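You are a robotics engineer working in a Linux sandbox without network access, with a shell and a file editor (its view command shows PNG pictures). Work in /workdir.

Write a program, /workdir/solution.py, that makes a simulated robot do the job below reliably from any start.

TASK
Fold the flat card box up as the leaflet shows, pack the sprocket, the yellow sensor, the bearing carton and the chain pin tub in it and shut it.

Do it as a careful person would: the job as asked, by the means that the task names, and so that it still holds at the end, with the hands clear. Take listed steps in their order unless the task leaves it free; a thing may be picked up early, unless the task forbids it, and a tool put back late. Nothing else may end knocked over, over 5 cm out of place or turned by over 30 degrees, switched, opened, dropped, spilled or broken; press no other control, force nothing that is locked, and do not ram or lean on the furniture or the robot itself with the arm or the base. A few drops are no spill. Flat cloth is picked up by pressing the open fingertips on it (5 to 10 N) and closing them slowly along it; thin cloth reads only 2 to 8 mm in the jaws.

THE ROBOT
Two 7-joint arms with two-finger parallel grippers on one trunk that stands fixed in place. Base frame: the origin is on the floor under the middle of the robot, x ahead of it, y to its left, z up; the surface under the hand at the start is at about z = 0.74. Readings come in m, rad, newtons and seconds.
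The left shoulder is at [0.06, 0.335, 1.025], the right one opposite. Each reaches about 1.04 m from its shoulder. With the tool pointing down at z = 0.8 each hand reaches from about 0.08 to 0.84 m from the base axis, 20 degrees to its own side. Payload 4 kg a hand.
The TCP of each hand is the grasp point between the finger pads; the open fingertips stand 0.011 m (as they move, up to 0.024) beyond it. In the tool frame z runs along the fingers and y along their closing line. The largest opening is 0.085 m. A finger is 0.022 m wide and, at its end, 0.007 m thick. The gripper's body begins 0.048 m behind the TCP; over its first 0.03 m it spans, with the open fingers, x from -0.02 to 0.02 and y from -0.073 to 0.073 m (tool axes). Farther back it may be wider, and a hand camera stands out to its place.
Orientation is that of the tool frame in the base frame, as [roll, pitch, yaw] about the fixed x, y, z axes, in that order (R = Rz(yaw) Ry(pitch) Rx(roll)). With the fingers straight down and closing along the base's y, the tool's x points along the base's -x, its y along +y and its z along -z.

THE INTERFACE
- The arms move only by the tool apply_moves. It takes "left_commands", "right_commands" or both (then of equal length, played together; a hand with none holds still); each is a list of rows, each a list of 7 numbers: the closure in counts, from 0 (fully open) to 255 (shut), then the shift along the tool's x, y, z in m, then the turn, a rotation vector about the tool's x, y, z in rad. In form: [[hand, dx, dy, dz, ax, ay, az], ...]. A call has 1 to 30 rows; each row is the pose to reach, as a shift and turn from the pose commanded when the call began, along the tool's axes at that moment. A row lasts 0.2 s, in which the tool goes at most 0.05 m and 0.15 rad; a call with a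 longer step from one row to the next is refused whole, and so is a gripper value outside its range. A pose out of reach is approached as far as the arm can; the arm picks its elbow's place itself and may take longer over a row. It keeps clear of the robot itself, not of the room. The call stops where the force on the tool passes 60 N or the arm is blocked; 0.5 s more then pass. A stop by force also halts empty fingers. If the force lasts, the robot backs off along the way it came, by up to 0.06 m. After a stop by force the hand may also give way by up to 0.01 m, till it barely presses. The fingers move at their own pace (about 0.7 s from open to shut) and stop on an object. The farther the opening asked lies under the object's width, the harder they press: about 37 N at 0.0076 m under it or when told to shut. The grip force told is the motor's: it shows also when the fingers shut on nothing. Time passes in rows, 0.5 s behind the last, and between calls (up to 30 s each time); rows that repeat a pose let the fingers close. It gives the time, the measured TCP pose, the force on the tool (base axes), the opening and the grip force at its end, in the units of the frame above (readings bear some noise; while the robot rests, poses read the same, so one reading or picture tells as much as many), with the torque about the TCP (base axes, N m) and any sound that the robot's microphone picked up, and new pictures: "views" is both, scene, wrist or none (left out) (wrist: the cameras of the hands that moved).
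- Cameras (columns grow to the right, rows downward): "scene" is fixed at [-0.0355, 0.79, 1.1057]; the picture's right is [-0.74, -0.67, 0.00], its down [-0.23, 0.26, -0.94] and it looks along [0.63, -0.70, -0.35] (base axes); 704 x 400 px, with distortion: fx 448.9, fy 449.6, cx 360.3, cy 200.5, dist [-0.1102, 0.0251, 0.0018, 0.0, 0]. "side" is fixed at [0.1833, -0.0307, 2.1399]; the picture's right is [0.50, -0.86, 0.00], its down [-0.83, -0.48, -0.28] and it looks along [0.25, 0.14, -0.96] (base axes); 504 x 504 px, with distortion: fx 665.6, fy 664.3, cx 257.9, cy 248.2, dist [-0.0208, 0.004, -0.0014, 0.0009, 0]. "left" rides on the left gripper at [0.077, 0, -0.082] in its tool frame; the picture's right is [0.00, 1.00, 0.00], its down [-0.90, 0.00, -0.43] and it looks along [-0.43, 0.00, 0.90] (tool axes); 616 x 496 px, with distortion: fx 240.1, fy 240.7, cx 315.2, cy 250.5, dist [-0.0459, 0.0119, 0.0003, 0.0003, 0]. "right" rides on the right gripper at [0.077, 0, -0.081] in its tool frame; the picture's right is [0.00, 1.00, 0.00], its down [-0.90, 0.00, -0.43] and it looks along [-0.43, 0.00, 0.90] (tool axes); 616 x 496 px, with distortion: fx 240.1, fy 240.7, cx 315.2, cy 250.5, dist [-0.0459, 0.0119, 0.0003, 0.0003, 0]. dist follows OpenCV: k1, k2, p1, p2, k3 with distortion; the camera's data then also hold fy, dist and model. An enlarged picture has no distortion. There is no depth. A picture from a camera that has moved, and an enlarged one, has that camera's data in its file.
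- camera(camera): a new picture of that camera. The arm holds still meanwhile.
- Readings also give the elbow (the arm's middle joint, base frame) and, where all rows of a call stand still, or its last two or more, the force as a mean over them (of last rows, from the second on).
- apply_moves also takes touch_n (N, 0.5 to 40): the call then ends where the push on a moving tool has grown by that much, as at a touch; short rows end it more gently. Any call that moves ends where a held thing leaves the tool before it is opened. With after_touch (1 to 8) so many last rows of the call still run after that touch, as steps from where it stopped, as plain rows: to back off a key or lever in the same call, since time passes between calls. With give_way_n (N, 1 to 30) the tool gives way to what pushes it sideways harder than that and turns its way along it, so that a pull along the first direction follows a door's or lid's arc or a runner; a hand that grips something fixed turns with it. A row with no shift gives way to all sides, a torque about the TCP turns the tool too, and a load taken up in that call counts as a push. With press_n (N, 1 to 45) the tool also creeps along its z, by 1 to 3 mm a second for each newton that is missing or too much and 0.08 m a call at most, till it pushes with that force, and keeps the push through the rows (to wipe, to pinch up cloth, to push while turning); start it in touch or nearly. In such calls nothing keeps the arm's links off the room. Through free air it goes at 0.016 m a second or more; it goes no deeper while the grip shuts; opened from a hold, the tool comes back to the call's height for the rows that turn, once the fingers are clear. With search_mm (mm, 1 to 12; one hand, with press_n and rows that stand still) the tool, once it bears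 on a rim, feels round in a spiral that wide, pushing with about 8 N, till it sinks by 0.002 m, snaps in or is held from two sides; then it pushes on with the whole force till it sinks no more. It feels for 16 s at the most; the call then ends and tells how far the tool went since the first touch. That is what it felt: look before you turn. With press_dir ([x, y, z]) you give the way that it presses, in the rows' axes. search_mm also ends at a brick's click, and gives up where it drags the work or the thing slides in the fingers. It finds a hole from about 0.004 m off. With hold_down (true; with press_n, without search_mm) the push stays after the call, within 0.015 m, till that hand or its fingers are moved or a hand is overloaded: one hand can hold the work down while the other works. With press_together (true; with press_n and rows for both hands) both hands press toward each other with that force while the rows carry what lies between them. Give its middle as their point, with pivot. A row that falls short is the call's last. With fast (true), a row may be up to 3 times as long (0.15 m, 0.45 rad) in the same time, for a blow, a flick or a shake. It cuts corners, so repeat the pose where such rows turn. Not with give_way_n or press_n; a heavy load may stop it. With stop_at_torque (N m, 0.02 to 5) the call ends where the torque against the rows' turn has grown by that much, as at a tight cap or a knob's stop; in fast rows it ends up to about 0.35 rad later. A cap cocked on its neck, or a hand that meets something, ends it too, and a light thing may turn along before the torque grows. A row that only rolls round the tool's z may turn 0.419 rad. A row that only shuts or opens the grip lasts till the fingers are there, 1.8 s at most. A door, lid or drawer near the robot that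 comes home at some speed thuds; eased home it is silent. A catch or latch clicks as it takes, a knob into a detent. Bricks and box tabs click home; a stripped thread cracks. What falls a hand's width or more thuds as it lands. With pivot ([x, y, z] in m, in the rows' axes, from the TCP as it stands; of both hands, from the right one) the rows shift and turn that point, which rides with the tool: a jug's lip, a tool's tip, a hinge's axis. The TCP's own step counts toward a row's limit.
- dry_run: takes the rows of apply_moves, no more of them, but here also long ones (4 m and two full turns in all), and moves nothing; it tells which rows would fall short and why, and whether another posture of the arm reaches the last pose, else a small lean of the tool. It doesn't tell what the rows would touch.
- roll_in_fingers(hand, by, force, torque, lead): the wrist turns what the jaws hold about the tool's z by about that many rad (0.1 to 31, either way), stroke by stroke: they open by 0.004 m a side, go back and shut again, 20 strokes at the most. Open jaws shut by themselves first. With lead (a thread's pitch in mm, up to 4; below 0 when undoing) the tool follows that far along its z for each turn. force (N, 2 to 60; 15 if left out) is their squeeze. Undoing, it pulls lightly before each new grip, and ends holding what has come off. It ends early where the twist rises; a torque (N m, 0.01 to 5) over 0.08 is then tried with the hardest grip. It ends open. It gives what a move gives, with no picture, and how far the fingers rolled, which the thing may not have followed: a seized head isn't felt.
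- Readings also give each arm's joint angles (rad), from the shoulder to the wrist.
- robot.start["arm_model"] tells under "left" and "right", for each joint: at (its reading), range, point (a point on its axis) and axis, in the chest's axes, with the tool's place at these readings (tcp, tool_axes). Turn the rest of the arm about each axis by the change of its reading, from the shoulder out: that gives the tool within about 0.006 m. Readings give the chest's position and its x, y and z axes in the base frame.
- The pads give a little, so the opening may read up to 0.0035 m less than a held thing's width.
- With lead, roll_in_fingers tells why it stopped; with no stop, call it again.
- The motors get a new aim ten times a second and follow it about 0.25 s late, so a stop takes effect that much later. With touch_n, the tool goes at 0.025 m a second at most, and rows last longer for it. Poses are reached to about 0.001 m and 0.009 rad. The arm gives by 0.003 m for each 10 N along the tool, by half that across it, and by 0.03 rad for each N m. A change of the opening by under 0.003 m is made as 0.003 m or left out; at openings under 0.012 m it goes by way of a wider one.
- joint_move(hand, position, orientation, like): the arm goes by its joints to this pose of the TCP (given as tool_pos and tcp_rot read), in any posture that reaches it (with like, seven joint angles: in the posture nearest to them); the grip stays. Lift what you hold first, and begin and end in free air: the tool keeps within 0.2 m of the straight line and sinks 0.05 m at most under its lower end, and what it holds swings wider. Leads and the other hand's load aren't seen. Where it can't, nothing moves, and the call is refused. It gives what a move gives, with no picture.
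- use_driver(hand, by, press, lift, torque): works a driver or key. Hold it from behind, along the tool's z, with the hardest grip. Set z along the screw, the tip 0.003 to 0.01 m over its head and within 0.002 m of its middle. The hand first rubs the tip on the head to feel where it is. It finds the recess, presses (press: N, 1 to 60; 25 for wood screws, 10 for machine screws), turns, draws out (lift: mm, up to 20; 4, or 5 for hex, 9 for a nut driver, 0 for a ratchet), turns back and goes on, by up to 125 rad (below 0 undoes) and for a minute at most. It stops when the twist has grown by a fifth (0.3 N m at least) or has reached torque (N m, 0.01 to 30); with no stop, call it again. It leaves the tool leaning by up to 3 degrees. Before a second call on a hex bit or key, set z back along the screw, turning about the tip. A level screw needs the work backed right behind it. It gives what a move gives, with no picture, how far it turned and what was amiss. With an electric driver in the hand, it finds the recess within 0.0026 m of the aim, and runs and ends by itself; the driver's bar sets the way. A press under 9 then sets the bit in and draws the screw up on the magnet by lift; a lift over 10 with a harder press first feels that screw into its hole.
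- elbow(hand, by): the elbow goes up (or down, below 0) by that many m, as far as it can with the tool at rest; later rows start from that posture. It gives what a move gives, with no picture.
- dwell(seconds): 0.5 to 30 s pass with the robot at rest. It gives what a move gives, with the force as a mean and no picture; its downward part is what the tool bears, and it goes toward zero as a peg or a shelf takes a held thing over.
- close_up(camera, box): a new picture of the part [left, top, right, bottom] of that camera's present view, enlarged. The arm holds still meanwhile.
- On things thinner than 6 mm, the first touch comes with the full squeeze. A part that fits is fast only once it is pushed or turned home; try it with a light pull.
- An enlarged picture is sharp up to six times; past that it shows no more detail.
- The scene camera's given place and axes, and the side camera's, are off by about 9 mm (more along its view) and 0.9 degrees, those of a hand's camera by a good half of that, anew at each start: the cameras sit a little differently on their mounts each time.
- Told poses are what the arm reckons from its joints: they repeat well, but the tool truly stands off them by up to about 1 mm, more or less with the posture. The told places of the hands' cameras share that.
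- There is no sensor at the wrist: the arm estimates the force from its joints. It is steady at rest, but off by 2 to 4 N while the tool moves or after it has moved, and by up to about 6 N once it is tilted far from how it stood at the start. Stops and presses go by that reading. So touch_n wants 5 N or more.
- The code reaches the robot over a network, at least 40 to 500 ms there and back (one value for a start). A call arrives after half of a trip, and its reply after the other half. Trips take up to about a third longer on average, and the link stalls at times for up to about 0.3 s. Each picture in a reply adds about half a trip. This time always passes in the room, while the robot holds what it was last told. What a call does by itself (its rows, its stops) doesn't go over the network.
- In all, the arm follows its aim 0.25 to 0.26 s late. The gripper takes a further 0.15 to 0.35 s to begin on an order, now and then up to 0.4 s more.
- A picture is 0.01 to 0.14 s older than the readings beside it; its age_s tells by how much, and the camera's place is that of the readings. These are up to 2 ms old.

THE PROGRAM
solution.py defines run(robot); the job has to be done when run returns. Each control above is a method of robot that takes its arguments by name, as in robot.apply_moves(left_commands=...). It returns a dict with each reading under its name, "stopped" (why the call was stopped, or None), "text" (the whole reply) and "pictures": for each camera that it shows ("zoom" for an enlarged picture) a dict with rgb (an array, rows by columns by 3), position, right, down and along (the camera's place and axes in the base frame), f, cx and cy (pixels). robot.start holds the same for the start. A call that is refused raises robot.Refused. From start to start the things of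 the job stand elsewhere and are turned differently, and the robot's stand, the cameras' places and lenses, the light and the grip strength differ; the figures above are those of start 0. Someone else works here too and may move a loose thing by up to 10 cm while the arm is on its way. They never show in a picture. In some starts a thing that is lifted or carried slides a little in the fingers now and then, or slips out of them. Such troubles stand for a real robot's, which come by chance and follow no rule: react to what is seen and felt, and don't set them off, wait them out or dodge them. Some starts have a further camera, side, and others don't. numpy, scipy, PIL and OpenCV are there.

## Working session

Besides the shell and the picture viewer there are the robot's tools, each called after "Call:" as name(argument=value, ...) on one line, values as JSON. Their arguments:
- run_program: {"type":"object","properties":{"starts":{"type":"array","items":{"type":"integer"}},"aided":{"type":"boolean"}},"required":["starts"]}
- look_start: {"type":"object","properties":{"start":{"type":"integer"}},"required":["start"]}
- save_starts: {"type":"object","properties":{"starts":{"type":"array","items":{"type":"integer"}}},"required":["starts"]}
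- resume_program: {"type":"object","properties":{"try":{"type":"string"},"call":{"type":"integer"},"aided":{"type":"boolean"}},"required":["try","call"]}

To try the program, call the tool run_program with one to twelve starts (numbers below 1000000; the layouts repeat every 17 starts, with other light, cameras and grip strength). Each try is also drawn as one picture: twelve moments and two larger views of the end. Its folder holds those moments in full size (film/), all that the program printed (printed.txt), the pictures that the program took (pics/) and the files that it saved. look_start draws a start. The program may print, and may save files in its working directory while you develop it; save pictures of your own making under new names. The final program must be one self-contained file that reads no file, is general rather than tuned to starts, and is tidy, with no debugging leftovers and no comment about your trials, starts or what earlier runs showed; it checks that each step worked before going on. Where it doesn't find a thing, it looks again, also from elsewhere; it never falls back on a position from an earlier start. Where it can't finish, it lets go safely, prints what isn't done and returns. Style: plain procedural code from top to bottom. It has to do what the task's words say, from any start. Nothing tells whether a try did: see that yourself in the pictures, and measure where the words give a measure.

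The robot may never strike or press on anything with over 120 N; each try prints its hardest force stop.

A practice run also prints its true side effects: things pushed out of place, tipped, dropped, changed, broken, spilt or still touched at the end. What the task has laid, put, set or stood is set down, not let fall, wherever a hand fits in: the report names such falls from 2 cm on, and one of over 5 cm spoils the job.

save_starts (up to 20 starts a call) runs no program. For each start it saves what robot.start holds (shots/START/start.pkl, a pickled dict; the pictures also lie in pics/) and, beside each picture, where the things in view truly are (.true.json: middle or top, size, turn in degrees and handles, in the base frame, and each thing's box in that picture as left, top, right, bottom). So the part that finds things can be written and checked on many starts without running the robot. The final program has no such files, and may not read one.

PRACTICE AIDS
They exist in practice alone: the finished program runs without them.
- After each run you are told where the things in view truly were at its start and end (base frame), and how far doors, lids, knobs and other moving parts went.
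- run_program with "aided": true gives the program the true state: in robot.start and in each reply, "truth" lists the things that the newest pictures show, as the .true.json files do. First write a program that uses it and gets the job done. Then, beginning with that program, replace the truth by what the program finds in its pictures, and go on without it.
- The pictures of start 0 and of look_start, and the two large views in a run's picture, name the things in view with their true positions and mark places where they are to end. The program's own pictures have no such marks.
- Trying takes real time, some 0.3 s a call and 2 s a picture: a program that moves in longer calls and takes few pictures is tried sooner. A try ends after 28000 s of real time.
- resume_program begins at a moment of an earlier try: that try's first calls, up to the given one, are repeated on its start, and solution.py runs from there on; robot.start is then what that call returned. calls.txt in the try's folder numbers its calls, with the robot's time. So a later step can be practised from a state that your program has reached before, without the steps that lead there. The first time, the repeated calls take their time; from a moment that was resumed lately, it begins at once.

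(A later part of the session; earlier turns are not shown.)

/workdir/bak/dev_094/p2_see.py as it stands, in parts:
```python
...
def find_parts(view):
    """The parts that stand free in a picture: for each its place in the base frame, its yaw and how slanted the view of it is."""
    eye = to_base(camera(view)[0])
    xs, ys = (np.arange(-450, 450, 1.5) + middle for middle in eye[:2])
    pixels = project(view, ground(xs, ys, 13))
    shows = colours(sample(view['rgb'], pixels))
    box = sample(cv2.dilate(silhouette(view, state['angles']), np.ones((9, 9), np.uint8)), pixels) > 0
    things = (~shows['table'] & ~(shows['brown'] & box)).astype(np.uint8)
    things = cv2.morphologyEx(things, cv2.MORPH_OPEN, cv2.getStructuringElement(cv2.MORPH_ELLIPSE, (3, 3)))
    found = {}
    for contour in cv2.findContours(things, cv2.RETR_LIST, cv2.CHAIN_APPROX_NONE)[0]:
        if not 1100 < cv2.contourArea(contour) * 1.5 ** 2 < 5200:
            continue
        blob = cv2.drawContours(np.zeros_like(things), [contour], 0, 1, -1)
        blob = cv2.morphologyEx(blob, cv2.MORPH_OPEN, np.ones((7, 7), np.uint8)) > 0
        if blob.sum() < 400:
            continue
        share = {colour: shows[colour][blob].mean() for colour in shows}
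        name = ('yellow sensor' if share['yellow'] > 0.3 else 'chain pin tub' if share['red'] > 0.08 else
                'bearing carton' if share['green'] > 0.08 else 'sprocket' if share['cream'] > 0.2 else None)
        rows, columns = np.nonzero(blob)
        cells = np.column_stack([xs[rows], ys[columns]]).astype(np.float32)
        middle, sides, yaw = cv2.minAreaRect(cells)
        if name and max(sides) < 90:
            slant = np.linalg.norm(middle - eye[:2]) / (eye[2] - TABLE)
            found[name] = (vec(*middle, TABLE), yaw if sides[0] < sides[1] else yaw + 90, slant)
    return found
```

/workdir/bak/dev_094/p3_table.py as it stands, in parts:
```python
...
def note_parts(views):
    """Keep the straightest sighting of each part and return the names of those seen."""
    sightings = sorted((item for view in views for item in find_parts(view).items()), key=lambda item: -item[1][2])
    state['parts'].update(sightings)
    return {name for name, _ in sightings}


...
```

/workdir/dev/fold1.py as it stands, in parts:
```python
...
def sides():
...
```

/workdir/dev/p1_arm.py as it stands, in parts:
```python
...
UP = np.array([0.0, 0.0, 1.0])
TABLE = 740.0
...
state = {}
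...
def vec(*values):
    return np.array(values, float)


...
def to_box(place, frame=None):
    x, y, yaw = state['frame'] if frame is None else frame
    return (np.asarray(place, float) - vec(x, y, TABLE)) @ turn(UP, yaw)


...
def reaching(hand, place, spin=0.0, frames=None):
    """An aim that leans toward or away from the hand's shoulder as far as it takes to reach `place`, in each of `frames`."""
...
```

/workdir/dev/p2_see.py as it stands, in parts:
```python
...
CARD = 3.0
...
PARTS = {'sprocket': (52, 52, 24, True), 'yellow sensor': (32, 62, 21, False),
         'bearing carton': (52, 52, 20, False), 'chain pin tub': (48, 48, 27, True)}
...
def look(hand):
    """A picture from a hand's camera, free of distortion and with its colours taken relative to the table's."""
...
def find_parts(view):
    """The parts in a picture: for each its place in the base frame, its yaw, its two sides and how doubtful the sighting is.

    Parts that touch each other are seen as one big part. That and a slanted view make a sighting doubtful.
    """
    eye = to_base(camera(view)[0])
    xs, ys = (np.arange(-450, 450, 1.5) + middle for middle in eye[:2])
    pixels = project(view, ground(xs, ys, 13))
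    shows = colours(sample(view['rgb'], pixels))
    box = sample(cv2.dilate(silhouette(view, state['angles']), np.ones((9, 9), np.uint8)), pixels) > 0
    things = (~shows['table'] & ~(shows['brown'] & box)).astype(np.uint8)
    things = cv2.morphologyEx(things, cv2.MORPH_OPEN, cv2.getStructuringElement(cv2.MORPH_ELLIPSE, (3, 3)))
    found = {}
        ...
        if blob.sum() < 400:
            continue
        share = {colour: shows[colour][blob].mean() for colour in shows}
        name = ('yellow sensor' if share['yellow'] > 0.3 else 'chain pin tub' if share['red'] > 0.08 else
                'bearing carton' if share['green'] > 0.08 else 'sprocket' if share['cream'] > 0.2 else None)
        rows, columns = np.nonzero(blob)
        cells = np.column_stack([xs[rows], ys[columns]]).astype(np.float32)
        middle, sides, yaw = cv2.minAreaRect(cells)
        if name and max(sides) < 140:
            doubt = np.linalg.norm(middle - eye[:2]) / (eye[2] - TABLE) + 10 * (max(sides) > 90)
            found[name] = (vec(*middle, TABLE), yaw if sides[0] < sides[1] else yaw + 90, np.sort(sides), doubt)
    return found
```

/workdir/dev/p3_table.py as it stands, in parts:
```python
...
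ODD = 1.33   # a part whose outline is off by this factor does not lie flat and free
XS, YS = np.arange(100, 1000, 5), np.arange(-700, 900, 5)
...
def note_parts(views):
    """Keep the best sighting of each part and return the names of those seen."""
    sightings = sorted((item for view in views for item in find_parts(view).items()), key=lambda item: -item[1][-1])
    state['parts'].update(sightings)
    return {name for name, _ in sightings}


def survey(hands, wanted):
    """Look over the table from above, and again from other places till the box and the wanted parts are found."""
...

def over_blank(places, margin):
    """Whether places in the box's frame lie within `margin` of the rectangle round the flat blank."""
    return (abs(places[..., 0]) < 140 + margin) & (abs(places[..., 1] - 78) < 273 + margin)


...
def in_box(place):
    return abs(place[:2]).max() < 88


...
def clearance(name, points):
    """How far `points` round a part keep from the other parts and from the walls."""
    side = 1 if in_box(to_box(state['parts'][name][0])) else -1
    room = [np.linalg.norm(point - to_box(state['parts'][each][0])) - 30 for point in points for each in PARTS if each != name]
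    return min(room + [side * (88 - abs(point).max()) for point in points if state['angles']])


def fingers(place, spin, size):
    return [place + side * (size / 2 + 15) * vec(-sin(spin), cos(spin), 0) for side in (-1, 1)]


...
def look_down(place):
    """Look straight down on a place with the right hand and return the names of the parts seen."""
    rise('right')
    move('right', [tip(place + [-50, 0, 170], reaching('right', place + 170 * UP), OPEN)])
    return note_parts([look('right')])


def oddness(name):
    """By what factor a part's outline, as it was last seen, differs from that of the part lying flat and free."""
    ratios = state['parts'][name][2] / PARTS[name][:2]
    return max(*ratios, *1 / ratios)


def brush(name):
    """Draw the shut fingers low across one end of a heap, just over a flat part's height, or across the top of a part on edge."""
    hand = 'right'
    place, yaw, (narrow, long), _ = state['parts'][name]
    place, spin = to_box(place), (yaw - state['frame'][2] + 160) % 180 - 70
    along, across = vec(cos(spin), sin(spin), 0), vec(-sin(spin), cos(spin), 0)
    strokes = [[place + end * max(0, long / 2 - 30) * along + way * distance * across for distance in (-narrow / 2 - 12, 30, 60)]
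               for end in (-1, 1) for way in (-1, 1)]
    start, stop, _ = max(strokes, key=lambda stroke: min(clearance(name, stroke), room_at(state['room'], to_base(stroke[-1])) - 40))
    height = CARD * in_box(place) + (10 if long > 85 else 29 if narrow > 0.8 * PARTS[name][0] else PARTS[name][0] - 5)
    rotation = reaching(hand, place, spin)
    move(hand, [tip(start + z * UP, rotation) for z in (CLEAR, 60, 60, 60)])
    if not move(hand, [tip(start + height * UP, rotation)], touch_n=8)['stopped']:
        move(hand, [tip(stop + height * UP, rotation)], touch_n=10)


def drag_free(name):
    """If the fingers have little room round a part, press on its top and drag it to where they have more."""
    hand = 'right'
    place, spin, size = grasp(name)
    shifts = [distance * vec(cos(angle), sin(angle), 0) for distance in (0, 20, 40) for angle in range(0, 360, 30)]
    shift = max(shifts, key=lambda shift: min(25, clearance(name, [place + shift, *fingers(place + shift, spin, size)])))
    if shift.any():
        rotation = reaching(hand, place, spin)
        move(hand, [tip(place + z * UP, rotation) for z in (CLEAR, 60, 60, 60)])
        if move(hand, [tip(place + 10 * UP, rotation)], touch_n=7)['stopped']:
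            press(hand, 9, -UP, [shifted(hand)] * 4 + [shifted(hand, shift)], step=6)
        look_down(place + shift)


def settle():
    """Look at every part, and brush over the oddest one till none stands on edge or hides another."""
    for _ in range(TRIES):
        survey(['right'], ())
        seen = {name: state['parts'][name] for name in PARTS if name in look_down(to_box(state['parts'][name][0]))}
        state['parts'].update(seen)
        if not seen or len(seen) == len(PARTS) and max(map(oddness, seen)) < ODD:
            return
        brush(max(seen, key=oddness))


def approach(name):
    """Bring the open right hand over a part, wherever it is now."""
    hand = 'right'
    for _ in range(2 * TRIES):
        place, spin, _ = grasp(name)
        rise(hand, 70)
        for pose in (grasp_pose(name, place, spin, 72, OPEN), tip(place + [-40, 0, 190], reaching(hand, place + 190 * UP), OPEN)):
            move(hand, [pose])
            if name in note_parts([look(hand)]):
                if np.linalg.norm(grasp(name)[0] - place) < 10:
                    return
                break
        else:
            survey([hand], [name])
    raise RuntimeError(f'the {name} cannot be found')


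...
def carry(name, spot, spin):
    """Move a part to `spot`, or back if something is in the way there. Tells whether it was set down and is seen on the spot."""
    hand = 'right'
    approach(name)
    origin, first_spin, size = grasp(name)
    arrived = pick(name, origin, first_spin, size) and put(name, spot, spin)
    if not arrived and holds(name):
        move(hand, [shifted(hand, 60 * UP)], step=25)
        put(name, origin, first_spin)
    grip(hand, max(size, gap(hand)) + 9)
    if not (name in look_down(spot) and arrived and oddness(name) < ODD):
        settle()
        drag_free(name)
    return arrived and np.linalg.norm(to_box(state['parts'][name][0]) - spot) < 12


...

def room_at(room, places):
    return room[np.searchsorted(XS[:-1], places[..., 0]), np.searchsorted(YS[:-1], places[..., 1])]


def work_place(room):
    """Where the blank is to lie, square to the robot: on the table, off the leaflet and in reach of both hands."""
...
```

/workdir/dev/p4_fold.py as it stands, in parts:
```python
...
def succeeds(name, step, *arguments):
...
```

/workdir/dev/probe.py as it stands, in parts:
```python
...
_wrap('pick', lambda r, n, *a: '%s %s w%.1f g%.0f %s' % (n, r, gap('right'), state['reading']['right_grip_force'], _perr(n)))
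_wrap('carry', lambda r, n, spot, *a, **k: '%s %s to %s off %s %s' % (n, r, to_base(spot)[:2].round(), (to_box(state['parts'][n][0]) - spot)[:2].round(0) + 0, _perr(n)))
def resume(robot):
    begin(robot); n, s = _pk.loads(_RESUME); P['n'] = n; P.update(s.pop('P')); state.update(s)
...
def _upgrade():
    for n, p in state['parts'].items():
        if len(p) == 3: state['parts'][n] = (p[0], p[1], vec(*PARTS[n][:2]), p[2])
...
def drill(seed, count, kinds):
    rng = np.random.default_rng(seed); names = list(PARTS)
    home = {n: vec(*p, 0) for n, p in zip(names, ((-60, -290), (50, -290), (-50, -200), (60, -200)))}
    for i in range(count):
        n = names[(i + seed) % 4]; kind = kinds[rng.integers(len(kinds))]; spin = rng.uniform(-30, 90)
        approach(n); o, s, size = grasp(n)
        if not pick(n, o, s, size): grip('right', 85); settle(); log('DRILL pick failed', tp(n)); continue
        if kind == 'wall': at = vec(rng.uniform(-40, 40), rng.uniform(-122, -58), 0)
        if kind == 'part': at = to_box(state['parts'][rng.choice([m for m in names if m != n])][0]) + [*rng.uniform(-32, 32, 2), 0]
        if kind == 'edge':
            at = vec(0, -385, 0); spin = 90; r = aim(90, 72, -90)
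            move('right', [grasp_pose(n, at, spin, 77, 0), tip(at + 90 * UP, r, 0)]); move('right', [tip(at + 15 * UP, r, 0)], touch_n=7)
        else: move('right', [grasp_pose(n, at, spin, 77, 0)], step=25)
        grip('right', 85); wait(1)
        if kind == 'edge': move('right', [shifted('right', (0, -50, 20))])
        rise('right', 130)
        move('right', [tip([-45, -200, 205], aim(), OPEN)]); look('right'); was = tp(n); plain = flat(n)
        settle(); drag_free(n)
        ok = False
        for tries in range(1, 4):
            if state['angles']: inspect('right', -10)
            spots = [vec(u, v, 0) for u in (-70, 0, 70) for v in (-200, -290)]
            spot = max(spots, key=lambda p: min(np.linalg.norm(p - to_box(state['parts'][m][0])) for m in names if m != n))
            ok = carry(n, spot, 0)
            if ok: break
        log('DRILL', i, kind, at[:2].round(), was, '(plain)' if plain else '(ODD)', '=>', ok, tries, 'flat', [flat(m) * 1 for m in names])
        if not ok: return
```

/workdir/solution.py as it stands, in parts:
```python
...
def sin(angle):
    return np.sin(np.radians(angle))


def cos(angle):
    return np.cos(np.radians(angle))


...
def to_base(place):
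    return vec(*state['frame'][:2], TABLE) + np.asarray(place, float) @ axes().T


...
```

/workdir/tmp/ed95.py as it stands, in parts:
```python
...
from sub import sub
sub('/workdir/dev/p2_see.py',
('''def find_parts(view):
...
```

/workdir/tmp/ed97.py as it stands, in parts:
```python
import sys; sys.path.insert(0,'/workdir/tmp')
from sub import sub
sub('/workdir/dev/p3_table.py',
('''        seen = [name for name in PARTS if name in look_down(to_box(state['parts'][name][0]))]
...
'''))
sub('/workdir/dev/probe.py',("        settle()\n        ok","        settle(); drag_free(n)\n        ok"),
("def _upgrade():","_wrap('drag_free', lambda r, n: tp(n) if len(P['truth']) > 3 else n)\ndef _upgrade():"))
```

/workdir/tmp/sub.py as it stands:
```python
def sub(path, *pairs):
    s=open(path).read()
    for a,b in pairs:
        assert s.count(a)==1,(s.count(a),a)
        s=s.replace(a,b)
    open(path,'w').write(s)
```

```bash
cd /workdir && ./lg "" . 9000 | grep "DRILL\|brush\|RAISED\|Trouble" | sed 's/ -> .*//' | cut -c1-150
```

```text
#897 1598s DRILL yellow [9 -121 10] tilt 180 [False, False]
#938 1659s DRILL 0 part [-42 -237] sprock [25 -206 12] tilt 180 (plain) => True 1 flat [1, 1, 1, 1]
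#979 1718s DRILL 1 wall [24 -111] yellow [29 -164 16] tilt 90 (ODD) => True 1 flat [1, 0, 1, 1]
#1020 1784s DRILL 2 part [99 -202] bearin [96 -200 10] tilt 0 (plain) => True 1 flat [1, 0, 1, 1]
#1061 1841s DRILL 3 part [43 -171] chain [118 -173 14] tilt 180 (plain) => True 1 flat [1, 0, 1, 1]
#1091 1886s brush chain pin tub [53 103]
#1127 1936s DRILL 4 part [50 -283] sprock [51 -281 89] tilt 179 (ODD) => True 1 flat [0, 0, 1, 1]
#1159 1990s brush yellow sensor [32 41]
#1177 2020s brush yellow sensor [28 42]
#1195 2049s brush yellow sensor [32 40]
#1213 2077s brush yellow sensor [28 42]
#1259 2148s brush sprocket [46 46]
#1277 2172s brush yellow sensor [28 40]
#1295 2198s brush yellow sensor [28 42]
#1313 2225s brush yellow sensor [28 42]
#1348 2277s brush yellow sensor [28 40]
#1366 2303s brush yellow sensor [28 42]
#1384 2329s brush yellow sensor [28 40]
#1402 2354s brush yellow sensor [28 42]
#1437 2409s brush sprocket [46 47]
#1455 2438s brush sprocket [46 46]
#1473 2464s brush sprocket [46 46]
#1491 2490s brush yellow sensor [28 42]
#1491 2490s DRILL 5 edge [0 -385] yellow [-63 -290 16] tilt 90 (ODD) => True 3 flat [0, 0, 1, 1]
#1522 2532s brush bearing carton [27 63]
#1540 2560s brush bearing carton [75 99]
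#1558 2587s brush sprocket [45 45]
#1576 2613s brush yellow sensor [28 42]
#1596 2646s DRILL 6 wall [-29 -90] bearin [72 -290 10] tilt 0 (plain) => True 1 flat [0, 0, 1, 1]
#1628 2698s brush yellow sensor [30 43]
#1646 2722s brush yellow sensor [30 40]
#1664 2746s brush yellow sensor [30 40]
#1682 2774s brush yellow sensor [28 40]
#1697 2803s DRILL 7 edge [0 -385] chain [3 -473 13] tilt 0 (plain) => True 1 flat [1, 0, 1, 1]
#1729 2854s brush sprocket [29 58]
#1747 2880s brush sprocket [46 46]
#1765 2910s brush sprocket [45 45]
#1783 2935s brush sprocket [45 46]
#1798 2962s DRILL 8 edge [0 -385] sprock [2 -407 27] tilt 90 (ODD) => True 1 flat [1, 0, 1, 1]
#1846 3033s DRILL 9 part [-70 -191] yellow [35 -119 10] tilt 0 (plain) => True 1 flat [1, 1, 1, 1]
#1887 3095s DRILL 10 wall [7 -105] bearin [9 -161 10] tilt 0 (plain) => True 1 flat [1, 1, 1, 1]
#1919 3147s brush chain pin tub [34 50]
#1937 3170s brush chain pin tub [34 50]
#1955 3193s brush chain pin tub [34 51]
#1973 3216s brush chain pin tub [34 50]
#2008 3268s brush chain pin tub [34 51]
#2026 3295s brush chain pin tub [34 51]
#2044 3320s brush chain pin tub [33 50]
#2062 3348s brush chain pin tub [34 50]
#2099 3400s brush chain pin tub [33 50]
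#2117 3424s brush chain pin tub [34 50]
#2135 3452s brush chain pin tub [35 50]
#2153 3481s brush chain pin tub [33 50]
#2158 3488s DRILL 11 edge [0 -385] chain [0 -409 24] tilt 87 (ODD) => True 2 flat [1, 1, 1, 0]
#2190 3540s brush sprocket [28 58]
#2208 3564s brush chain pin tub [34 51]
#2226 3590s brush chain pin tub [34 50]
#2244 3616s brush chain pin tub [33 50]
#2259 3644s DRILL 12 edge [0 -385] sprock [-4 -409 27] tilt 90 (ODD) => True 1 flat [1, 1, 1, 0]
#2289 3690s brush chain pin tub [34 50]
#2307 3715s brush chain pin tub [33 50]
#2325 3744s brush chain pin tub [33 50]
#2343 3771s brush chain pin tub [34 50]
#2358 3798s DRILL 13 wall [15 -73] yellow [35 -32 13] tilt 180 (plain) => True 1 flat [1, 1, 1, 0]
#2388 3840s brush chain pin tub [34 50]
#2406 3864s brush chain pin tub [34 50]
#2424 3892s brush chain pin tub [34 50]
#2442 3919s brush chain pin tub [33 51]
#2483 3987s brush bearing carton [29 64]
#2501 4014s brush chain pin tub [34 50]
#2519 4042s brush chain pin tub [36 51]
#2537 4068s brush chain pin tub [34 50]
#2552 4094s DRILL 14 wall [-3 -99] bearin [-9 -123 26] tilt 90 (ODD) => True 2 flat [1, 1, 1, 0]
#2588 4150s brush chain pin tub [33 51]
#2606 4178s brush chain pin tub [36 51]
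#2624 4205s brush chain pin tub [36 49]
#2642 4232s brush chain pin tub [36 51]
#2677 4285s brush chain pin tub [36 50]
#2724 4356s brush chain pin tub [36 49]
#2771 4430s brush chain pin tub [34 50]
#2786 4451s DRILL 15 edge [0 -385] chain [-3 -404 24] tilt 87 (ODD) => False 3 flat [1, 1, 1, 0]
```

```bash
cd /workdir && ./lg "" . 9000 | sed -n '2,/^#897/p' | grep -v "look_down\|survey" | cut -c1-140 | head -14; python3 - <<'E'
import sys; sys.path.insert(0,'/workdir/tmp')
from sub import sub
sub('/workdir/dev/p3_table.py',('''    height = CARD * in_box(place) + (10 if long > 85 else 29 if narrow > 0.8 * PARTS[name][0] else PARTS[name][0] - 5)
    rotation = reaching(hand, place, spin)
''','''    width, rotation = PARTS[name][0], reaching(hand, place, spin)
    first, last = CARD * in_box(place) + (vec(10, 10) if long > 85 else vec(29, 29) if narrow > 0.8 * width else width * vec(0.6, 1.1))
'''),("start + height * UP","start + first * UP"),("stop + height * UP","stop + last * UP"),
("or across the top of a part on edge.","or up over a part on edge."))
E
./lg "" . 9000 | grep "look_down" | grep -o "yel \[[0-9 ]*\]" | sort | uniq -c | sort -rn | head -12 | tr '\n' ';'
```

```text
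#847 1530s STOP 1 (right hand): touch
#847 1530s pick yellow sensor False w52.5 g0 vis err [-5 5] tilt 180
#868 1561s STOP 2 (right hand): touch
#869 1564s moved yellow sensor [-18 -32 0] since #868
#873 1568s drag_free yellow [-12 -155 10] tilt 180
#873 1568s carry yellow sensor False to [423 -157] off [19 121] vis err [-30 -23] tilt 180
#878 1576s pick yellow sensor False w0.0 g14 vis err [-38 -32] tilt 180
     23 yel [36 57];     12 yel [36 56];      9 yel [28 42];      5 yel [28 40];      2 yel [37 59];      2 yel [35 56];      2 yel [30 40];      2 yel [27 58];      1 yel [53 123];      1 yel [39 62];      1 yel [38 57];      1 yel [38 56];
```

```bash
cd /workdir && python3 - <<'E'
import sys; sys.path.insert(0,'/workdir/tmp')
from sub import sub
sub('/workdir/dev/p3_table.py',('''    shift = max(shifts, key=lambda shift: min(25, clearance(name, [place + shift, *fingers(place + shift, spin, size)])))
''','''    around = np.array(fingers(place, spin, size) + fingers(place, spin + 90, size))
    shift = max(shifts, key=lambda each: min(15, clearance(name, around + each)))
'''))
E
cat > dev/r1.py <<'E'
def run(robot):
    resume(robot); _upgrade()
    print(succeeds('drill', drill, 7, 4, ['edge']))
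    print(succeeds('drill', drill, 8, 12, ['wall', 'wall', 'part']))
    print(succeeds('pack', pack), succeeds('shut', shut_box))
E
./mk 095_start312 319
```

```text
ok
```

Call:
resume_program(try="095_start312", call=319, aided=true)

```text
start 312: the program ran to its end; ended at 3233 s after 1582 calls; force stops 0; side effects: none; picture: runs/104_start312/film.png
truly, at the start (base frame, m): flat card box middle [0.492, 0.168, 0.741], turned 41.0 degrees; sprocket middle [0.438, -0.298, 0.752], turned -139.0 degrees; flat card box inside top [0.49, 0.169, 0.743], turned 41.0 degrees; yellow sensor middle [0.608, -0.114, 0.75], turned -76.0 degrees; bearing carton middle [0.492, -0.114, 0.75], turned -27.0 degrees; chain pin tub middle [0.35, -0.246, 0.753], turned -160.0 degrees; flat card box front wall middle [0.567, 0.08, 0.741], turned to -0.0 degrees (shut 90.0, open 0.0); flat card box right side middle [0.579, 0.243, 0.741], turned to 0.0 degrees (shut 90.0, open 0.0); flat card box wall top middle [0.585, 0.059, 0.741], turned to -0.0 degrees (shut 90.0, open 0.0); flat card box left side middle [0.404, 0.092, 0.741], turned to 0.0 degrees (shut 90.0, open 0.0); flat card box right front ear middle [0.656, 0.154, 0.741], turned to -0.0 degrees (shut 90.0, open 0.0); flat card box back wall middle [0.416, 0.255, 0.741], turned to -0.0 degrees (shut 90.0, open 0.0); flat card box inner wall middle [0.602, 0.038, 0.741], turned to 0.0 degrees (shut 90.0, open 0.0); flat card box left front ear middle [0.48, 0.003, 0.741], turned to -0.0 degrees (shut 90.0, open 0.0); flat card box right back ear middle [0.504, 0.33, 0.741], turned to 0.0 degrees (shut 90.0, open 0.0); flat card box left back ear middle [0.329, 0.18, 0.741], turned to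 0.0 degrees (shut 90.0, open 0.0)
truly, at the end (base frame, m): flat card box middle [0.502, 0.145, 0.741], turned 0.0 degrees; sprocket middle [0.459, 0.182, 0.755], turned 107.0 degrees; flat card box inside top [0.502, 0.147, 0.743], turned 0.0 degrees; yellow sensor middle [0.542, 0.186, 0.753], turned -89.0 degrees; bearing carton middle [0.465, 0.11, 0.753], turned -90.0 degrees; chain pin tub middle [0.541, 0.113, 0.756], turned -14.0 degrees; flat card box left back ear middle [0.437, 0.234, 0.766], turned to 89.4 degrees (shut 90.0, open 0.0); flat card box back wall middle [0.502, 0.238, 0.766], turned to 87.4 degrees (shut 90.0, open 0.0); flat card box wall top middle [0.502, 0.057, 0.789], turned to 91.1 degrees (shut 90.0, open 0.0); flat card box front wall middle [0.502, 0.053, 0.766], turned to 89.4 degrees (shut 90.0, open 0.0); flat card box inner wall middle [0.502, 0.061, 0.766], turned to 88.1 degrees (shut 90.0, open 0.0); flat card box lid middle [0.502, 0.152, 0.788], turned to 93.6 degrees (shut 90.0, open 0.0); flat card box left lid wing middle [0.415, 0.149, 0.769], turned to 89.6 degrees (shut 90.0, open 0.0); flat card box lid flap middle [0.502, 0.065, 0.767], turned to 86.1 degrees (shut 90.0, open 0.0); flat card box left side middle [0.41, 0.145, 0.766], turned to 89.4 degrees (shut 90.0, open 0.0); flat card box right lid wing middle [0.588, 0.15, 0.769], turned to 92.3 degrees (shut 90.0, open 0.0)
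truly, parts that move: flat card box front wall turns from 90 (shut) to 0 (open) degrees: -0 at the start, -0 to 89.4 on the way, 89.4 at the end; flat card box right side turns from 90 (shut) to 0 (open) degrees: 0 at the start, 0 to 89.4 on the way, 89.4 at the end; flat card box wall top turns from 90 (shut) to 0 (open) degrees: -0 at the start, -0 to 91.6 on the way, 91.1 at the end; flat card box left side turns from 90 (shut) to 0 (open) degrees: 0 at the start, 0 to 89.4 on the way, 89.4 at the end; flat card box right front ear turns from 90 (shut) to 0 (open) degrees: -0 at the start, -0 to 89.6 on the way, 89.6 at the end; flat card box back wall turns from 90 (shut) to 0 (open) degrees: -0 at the start, -0 to 87.4 on the way, 87.4 at the end; flat card box inner wall turns from 90 (shut) to 0 (open) degrees: 0 at the start, 0 to 88.1 on the way, 88.1 at the end; flat card box left front ear turns from 90 (shut) to 0 (open) degrees: -0 at the start, -0 to 89.6 on the way, 89.6 at the end
True
True
True True
```

```bash
cd /workdir && ./lg "" . 9000 | grep "DRILL\|brush\|RAISED\|Trouble" | sed 's/ -> .*//' | cut -c1-150
```

```text
#351 775s brush chain pin tub [68 122]
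#380 821s DRILL 0 edge [0 -385] chain [-1 -369 14] tilt 0 (plain) => True 1 flat [1, 1, 1, 1]
#414 877s brush sprocket [28 58]
#443 921s DRILL 1 edge [0 -385] sprock [0 -408 26] tilt 90 (ODD) => True 1 flat [1, 1, 1, 1]
#475 978s brush yellow sensor [28 40]
#493 1007s brush yellow sensor [30 40]
#511 1036s brush yellow sensor [28 44]
#529 1064s brush yellow sensor [32 40]
#564 1117s brush yellow sensor [28 40]
#582 1143s brush yellow sensor [28 40]
#600 1169s brush yellow sensor [30 42]
#618 1197s brush yellow sensor [28 42]
#655 1255s brush sprocket [46 48]
#673 1284s brush yellow sensor [28 40]
#691 1312s brush yellow sensor [30 40]
#709 1340s brush yellow sensor [30 42]
#746 1397s brush yellow sensor [27 40]
#764 1425s brush yellow sensor [28 40]
#782 1456s brush yellow sensor [28 40]
#800 1485s brush yellow sensor [28 40]
#800 1485s DRILL 2 edge [0 -385] yellow [0 -403 31] tilt 90 (ODD) => False 3 flat [1, 0, 1, 1]
#831 1531s brush yellow sensor [28 40]
#849 1560s brush yellow sensor [28 40]
#867 1587s brush yellow sensor [28 40]
#885 1616s brush sprocket [45 48]
#900 1644s DRILL 0 part [68 -423] sprock [153 -456 12] tilt 0 (plain) => True 1 flat [1, 0, 1, 1]
#950 1725s DRILL 1 wall [-5 -98] yellow [28 -127 10] tilt 180 (plain) => True 1 flat [1, 1, 1, 1]
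#980 1775s brush yellow sensor [84 90]
#998 1807s brush yellow sensor [88 111]
#1015 1829s brush yellow sensor [72 138]
#1033 1859s brush yellow sensor [90 111]
#1056 1902s DRILL 2 part [55 -306] bearin [50 -330 20] tilt 25 (ODD) => True 1 flat [1, 1, 1, 1]
#1122 2002s brush chain pin tub [33 51]
#1140 2031s brush chain pin tub [34 51]
#1158 2059s brush chain pin tub [33 50]
#1173 2077s DRILL 3 wall [-24 -70] chain [-18 -60 27] tilt 87 (ODD) => True 1 flat [1, 1, 1, 1]
#1203 2123s brush bearing carton [56 59]
#1238 2177s DRILL 4 part [-63 -284] sprock [-62 -285 32] tilt 0 (ODD) => True 1 flat [1, 1, 1, 1]
#1286 2260s DRILL 5 wall [-28 -98] yellow [-26 -148 10] tilt 0 (plain) => True 1 flat [1, 1, 1, 1]
#1316 2303s brush bearing carton [26 64]
#1334 2331s brush chain pin tub [65 118]
#1363 2373s DRILL 6 wall [-39 -110] bearin [-29 -132 26] tilt 90 (ODD) => True 1 flat [1, 1, 1, 1]
#1392 2412s brush chain pin tub [34 51]
#1409 2437s brush chain pin tub [33 51]
#1426 2461s brush chain pin tub [33 51]
#1443 2485s brush chain pin tub [33 51]
#1478 2547s brush chain pin tub [33 51]
#1496 2576s brush chain pin tub [34 51]
#1514 2602s brush chain pin tub [34 50]
#1532 2629s brush chain pin tub [35 51]
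#1569 2686s brush chain pin tub [33 50]
#1598 2729s DRILL 7 wall [9 -93] chain [12 -100 24] tilt 87 (ODD) => True 3 flat [1, 1, 1, 1]
#1639 2792s DRILL 8 wall [-22 -113] sprock [0 -253 12] tilt 0 (plain) => True 1 flat [1, 1, 1, 1]
#1669 2835s brush yellow sensor [39 63]
#1687 2865s brush yellow sensor [63 98]
#1716 2911s DRILL 9 part [60 -204] yellow [37 -240 10] tilt 0 (plain) => True 1 flat [1, 1, 1, 1]
#1746 2958s brush chain pin tub [64 116]
#1775 3002s DRILL 10 part [-96 -167] bearin [-104 -165 10] tilt 180 (plain) => True 1 flat [1, 1, 1, 1]
#1816 3064s DRILL 11 wall [-30 -98] chain [-62 -203 13] tilt 0 (plain) => True 1 flat [1, 1, 1, 1]
```

```bash
cd /workdir && cat > tmp/ed98.py <<'E'
import sys; sys.path.insert(0,'/workdir/tmp')
from sub import sub
sub('/workdir/dev/p2_see.py',
('''its two sides and how doubtful the sighting is.

    Parts that touch each other are seen as one big part. That and a slanted view make a sighting doubtful.
''','''its two sides and how slanted the view of it is.

    Parts that touch each other are a heap, which counts as one big part where it is seen from straight above.
'''),
('''        if name and max(sides) < 140:
            doubt = np.linalg.norm(middle - eye[:2]) / (eye[2] - TABLE) + 10 * (max(sides) > 90)
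            found[name] = (vec(*middle, TABLE), yaw if sides[0] < sides[1] else yaw + 90, np.sort(sides), doubt)
''','''        slant = np.linalg.norm(middle - eye[:2]) / (eye[2] - TABLE)
        if name and max(sides) < (150 if slant < 0.3 else 90):
            found[name] = (vec(*middle, TABLE), yaw if sides[0] < sides[1] else yaw + 90, np.sort(sides), slant)
'''))
sub('/workdir/dev/p3_table.py',
("Keep the best sighting","Keep the straightest sighting"),
('''    """Look straight down on a place with the right hand and return the names of the parts seen."""
''',''),
("    return note_parts([look('right')])\n","    return look('right')\n"),
('''def oddness(name):
    """By what factor a part's outline, as it was last seen, differs from that of the part lying flat and free."""
    ratios = state['parts'][name][2] / PARTS[name][:2]
    return max(*ratios, *1 / ratios)
''','''def proportions(name):
    """A part's two sides as they were last seen, over those of the part lying flat and free."""
    return state['parts'][name][2] / PARTS[name][:2]


def oddness(name):
    return max(proportions(name).max(), 1 / proportions(name).min())
'''),
('''    width, rotation = PARTS[name][0], reaching(hand, place, spin)
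    first, last = CARD * in_box(place) + (vec(10, 10) if long > 85 else vec(29, 29) if narrow > 0.8 * width else width * vec(0.6, 1.1))
''','''    heights = vec(10, 10) if long > 85 else vec(29, 29) if proportions(name).min() > 0.8 else vec(0.6, 1.1) * PARTS[name][:2]
    (first, last), rotation = heights + CARD * in_box(place), reaching(hand, place, spin)
'''),
("        look_down(place + shift)\n","        note_parts([look_down(place + shift)])\n"),
('''        survey(['right'], ())
        seen = {name: state['parts'][name] for name in PARTS if name in look_down(to_box(state['parts'][name][0]))}
        state['parts'].update(seen)
''','''        seen = note_parts(survey(['right'], ()) + [look_down(to_box(state['parts'][name][0])) for name in PARTS])
'''),
("        brush(max(seen, key=oddness))","        brush(max(sorted(seen), key=oddness))"),
('''        else:
            survey([hand], [name])
''','''        else:
            settle()
            survey([hand], [name])
'''),
('''    if not (name in look_down(spot) and arrived and oddness(name) < ODD):
        settle()
        drag_free(name)
''','''    if not (name in note_parts([look_down(spot)]) and arrived and oddness(name) < ODD):
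        print(f'The {name} was missed, slipped or does not lie right; looking again.')
        settle()
    if not arrived:
        drag_free(name)
'''))
import re
p='/workdir/dev/probe.py'; s=open(p).read()
s=re.sub(r"(?m)^_wrap\('look_down'.*\n","",s)
s=s.replace("'%s %s to %s off %s %s' % (n, r,","'%s %s odd%.2f to %s off %s %s' % (n, r, oddness(n),")
open(p,'w').write(s)
E
python3 tmp/ed98.py && sed -n '/^def fingers/,/^# ----.*making room/p' dev/p3_table.py | grep -v '^$' | sed -n '/^def look_down/,/^def approach/p'
cat > dev/r1.py <<'E'
def run(robot):
    resume(robot); _upgrade()
    print(succeeds('drill', drill, 9, 1, ['edge']))
    print(succeeds('drill', drill, 10, 8, ['wall', 'part', 'part']))
    print(succeeds('pack', pack))
E
./mk 095_start312 319
```

```text
def look_down(place):
    rise('right')
    move('right', [tip(place + [-50, 0, 170], reaching('right', place + 170 * UP), OPEN)])
    return look('right')
def proportions(name):
    """A part's two sides as they were last seen, over those of the part lying flat and free."""
    return state['parts'][name][2] / PARTS[name][:2]
def oddness(name):
    return max(proportions(name).max(), 1 / proportions(name).min())
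def brush(name):
    """Draw the shut fingers low across one end of a heap, just over a flat part's height, or up over a part on edge."""
    hand = 'right'
    place, yaw, (narrow, long), _ = state['parts'][name]
    place, spin = to_box(place), (yaw - state['frame'][2] + 160) % 180 - 70
    along, across = vec(cos(spin), sin(spin), 0), vec(-sin(spin), cos(spin), 0)
    strokes = [[place + end * max(0, long / 2 - 30) * along + way * distance * across for distance in (-narrow / 2 - 12, 30, 60)]
               for end in (-1, 1) for way in (-1, 1)]
    start, stop, _ = max(strokes, key=lambda stroke: min(clearance(name, stroke), room_at(state['room'], to_base(stroke[-1])) - 40))
    heights = vec(10, 10) if long > 85 else vec(29, 29) if proportions(name).min() > 0.8 else vec(0.6, 1.1) * PARTS[name][:2]
    (first, last), rotation = heights + CARD * in_box(place), reaching(hand, place, spin)
    move(hand, [tip(start + z * UP, rotation) for z in (CLEAR, 60, 60, 60)])
    if not move(hand, [tip(start + first * UP, rotation)], touch_n=8)['stopped']:
        move(hand, [tip(stop + last * UP, rotation)], touch_n=10)
def drag_free(name):
    """If the fingers have little room round a part, press on its top and drag it to where they have more."""
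    hand = 'right'
    place, spin, size = grasp(name)
    shifts = [distance * vec(cos(angle), sin(angle), 0) for distance in (0, 20, 40) for angle in range(0, 360, 30)]
    around = np.array(fingers(place, spin, size) + fingers(place, spin + 90, size))
    shift = max(shifts, key=lambda each: min(15, clearance(name, around + each)))
    if shift.any():
        rotation = reaching(hand, place, spin)
        move(hand, [tip(place + z * UP, rotation) for z in (CLEAR, 60, 60, 60)])
        if move(hand, [tip(place + 10 * UP, rotation)], touch_n=7)['stopped']:
            press(hand, 9, -UP, [shifted(hand)] * 4 + [shifted(hand, shift)], step=6)
        note_parts([look_down(place + shift)])
def settle():
    """Look at every part, and brush over the oddest one till none stands on edge or hides another."""
    for _ in range(TRIES):
        seen = note_parts(survey(['right'], ()) + [look_down(to_box(state['parts'][name][0])) for name in PARTS])
        if not seen or len(seen) == len(PARTS) and max(map(oddness, seen)) < ODD:
            return
        brush(max(sorted(seen), key=oddness))
def approach(name):
ok
```

Call:
resume_program(try="095_start312", call=319, aided=true)

```text
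start 312: the program ran to its end; ended at 1617 s after 570 calls; force stops 0; side effects: none; picture: runs/105_start312/film.png
truly, at the start (base frame, m): flat card box middle [0.492, 0.168, 0.741], turned 41.0 degrees; sprocket middle [0.438, -0.298, 0.752], turned -139.0 degrees; flat card box inside top [0.49, 0.169, 0.743], turned 41.0 degrees; yellow sensor middle [0.608, -0.114, 0.75], turned -76.0 degrees; bearing carton middle [0.492, -0.114, 0.75], turned -27.0 degrees; chain pin tub middle [0.35, -0.246, 0.753], turned -160.0 degrees; flat card box front wall middle [0.567, 0.08, 0.741], turned to -0.0 degrees (shut 90.0, open 0.0); flat card box right side middle [0.579, 0.243, 0.741], turned to 0.0 degrees (shut 90.0, open 0.0); flat card box wall top middle [0.585, 0.059, 0.741], turned to -0.0 degrees (shut 90.0, open 0.0); flat card box left side middle [0.404, 0.092, 0.741], turned to 0.0 degrees (shut 90.0, open 0.0); flat card box right front ear middle [0.656, 0.154, 0.741], turned to -0.0 degrees (shut 90.0, open 0.0); flat card box back wall middle [0.416, 0.255, 0.741], turned to -0.0 degrees (shut 90.0, open 0.0); flat card box inner wall middle [0.602, 0.038, 0.741], turned to 0.0 degrees (shut 90.0, open 0.0); flat card box left front ear middle [0.48, 0.003, 0.741], turned to -0.0 degrees (shut 90.0, open 0.0); flat card box right back ear middle [0.504, 0.33, 0.741], turned to 0.0 degrees (shut 90.0, open 0.0); flat card box left back ear middle [0.329, 0.18, 0.741], turned to 0.0 degrees (shut 90.0, open 0.0)
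truly, at the end (base frame, m): flat card box middle [0.49, 0.143, 0.741], turned -1.0 degrees; sprocket middle [0.448, 0.18, 0.755], turned -152.0 degrees; flat card box inside top [0.49, 0.144, 0.743], turned -1.0 degrees; yellow sensor middle [0.532, 0.183, 0.753], turned -91.0 degrees; bearing carton middle [0.454, 0.108, 0.753], turned -2.0 degrees; chain pin tub middle [0.53, 0.111, 0.756], turned -114.0 degrees; flat card box lid flap middle [0.495, 0.424, 0.872], turned to 64.7 degrees (shut 90.0, open 0.0); flat card box wall top middle [0.489, 0.054, 0.789], turned to 91.6 degrees (shut 90.0, open 0.0); flat card box left side middle [0.398, 0.144, 0.766], turned to 89.3 degrees (shut 90.0, open 0.0); flat card box left front ear middle [0.426, 0.055, 0.766], turned to 89.6 degrees (shut 90.0, open 0.0); flat card box inner wall middle [0.489, 0.058, 0.766], turned to 87.6 degrees (shut 90.0, open 0.0); flat card box front wall middle [0.489, 0.051, 0.766], turned to 89.4 degrees (shut 90.0, open 0.0); flat card box left back ear middle [0.427, 0.232, 0.766], turned to 89.2 degrees (shut 90.0, open 0.0); flat card box left lid wing middle [0.406, 0.345, 0.827], turned to 89.6 degrees (shut 90.0, open 0.0); flat card box right side middle [0.582, 0.141, 0.766], turned to 89.4 degrees (shut 90.0, open 0.0); flat card box back wall middle [0.492, 0.255, 0.754], turned to 31.2 degrees (shut 90.0, open 0.0)
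truly, parts that move: flat card box front wall turns from 90 (shut) to 0 (open) degrees: -0 at the start, -0 to 89.4 on the way, 89.4 at the end; flat card box right side turns from 90 (shut) to 0 (open) degrees: 0 at the start, 0 to 89.4 on the way, 89.4 at the end; flat card box wall top turns from 90 (shut) to 0 (open) degrees: -0 at the start, -0 to 91.6 on the way, 91.6 at the end; flat card box left side turns from 90 (shut) to 0 (open) degrees: 0 at the start, 0 to 89.4 on the way, 89.3 at the end; flat card box right front ear turns from 90 (shut) to 0 (open) degrees: -0 at the start, -0 to 89.6 on the way, 89.6 at the end; flat card box back wall turns from 90 (shut) to 0 (open) degrees: -0 at the start, -0 to 32.2 on the way, 31.2 at the end; flat card box inner wall turns from 90 (shut) to 0 (open) degrees: 0 at the start, 0 to 87.6 on the way, 87.6 at the end; flat card box left front ear turns from 90 (shut) to 0 (open) degrees: -0 at the start, -0 to 89.6 on the way, 89.6 at the end
True
The sprocket was missed, slipped or does not lie right; looking again.
True
True
```

```bash
cd /workdir && ./lg "" . 9000 | grep "DRILL\|brush\|RAISED\|Trouble" | sed 's/ -> .*//' | cut -c1-150
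```

```text
#351 769s brush yellow sensor [28 42]
#386 822s DRILL 0 edge [0 -385] yellow [0 -403 31] tilt 90 (ODD) => True 1 flat [1, 1, 1, 1]
#416 872s brush chain pin tub [61 96]
#451 932s DRILL 0 part [-134 -408] bearin [-137 -424 24] tilt 40 (ODD) => True 1 flat [1, 1, 1, 1]
#499 1009s DRILL 1 part [81 -177] chain [94 -116 13] tilt 180 (plain) => True 1 flat [1, 1, 1, 1]
#580 1132s DRILL 2 wall [26 -100] sprock [-63 -437 12] tilt 0 (plain) => True 2 flat [1, 1, 1, 1]
#621 1196s DRILL 3 part [46 -259] yellow [80 -174 10] tilt 0 (plain) => True 1 flat [1, 1, 1, 1]
#651 1244s brush chain pin tub [68 109]
#687 1299s DRILL 4 part [3 -261] bearin [10 -241 22] tilt 33 (ODD) => True 1 flat [1, 1, 1, 1]
#735 1372s DRILL 5 part [58 -169] chain [58 -113 14] tilt 0 (plain) => True 1 flat [1, 1, 1, 1]
#782 1439s DRILL 6 part [-10 -282] sprock [-73 -290 12] tilt 0 (plain) => True 1 flat [1, 1, 1, 1]
#830 1510s DRILL 7 wall [14 -112] yellow [21 -113 10] tilt 0 (plain) => True 1 flat [1, 1, 1, 1]
```

```bash
cd /workdir && python3 - <<'E'
import sys; sys.path.insert(0,'/workdir/tmp')
from sub import sub
sub('/workdir/dev/p3_table.py',
('''    shifts = [distance * vec(cos(angle), sin(angle), 0) for distance in (0, 20, 40) for angle in range(0, 360, 30)]
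''','''    shifts = [distance * vec(cos(angle), sin(angle), 0) for distance in (20, 40) for angle in range(0, 360, 30)]
    shifts = [np.zeros(3)] + [shift for shift in shifts if room_at(state['room'], to_base(place + shift)) > 45]
'''),
('''def room_at(room, places):
    return room[np.searchsorted(XS[:-1], places[..., 0]), np.searchsorted(YS[:-1], places[..., 1])]


''',''),
('''def over_blank(places, margin):''','''def room_at(room, places):
    return room[np.searchsorted(XS[:-1], places[..., 0]), np.searchsorted(YS[:-1], places[..., 1])]


def over_blank(places, margin):'''),
('''    """Draw the shut fingers low across one end of a heap, just over a flat part's height, or up over a part on edge."""
''','''    """Draw the shut fingers across a part, toward where there is room.

    They go low across one end of a heap, rise along a part that stands on edge to tip it over,
    and otherwise pass just over a flat part, which takes off one that lies on top of it.
    """
'''),
("def fingers(place, spin, size):\n",'''def fingers(place, spin, size):
    """Where the two open fingers come down beside a part."""
'''))
E
mkdir -p bak/dev_106 && cp dev/p[0-9]_*.py bak/dev_106/ && ./mk final && cp solution.py bak/final_106.py && wc -l solution.py && awk 'length>140' solution.py | wc -l; grep -n "^\s*ts(\|log(" solution.py | grep -v np.log | head
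```

```text
ok
1234 solution.py
4
```

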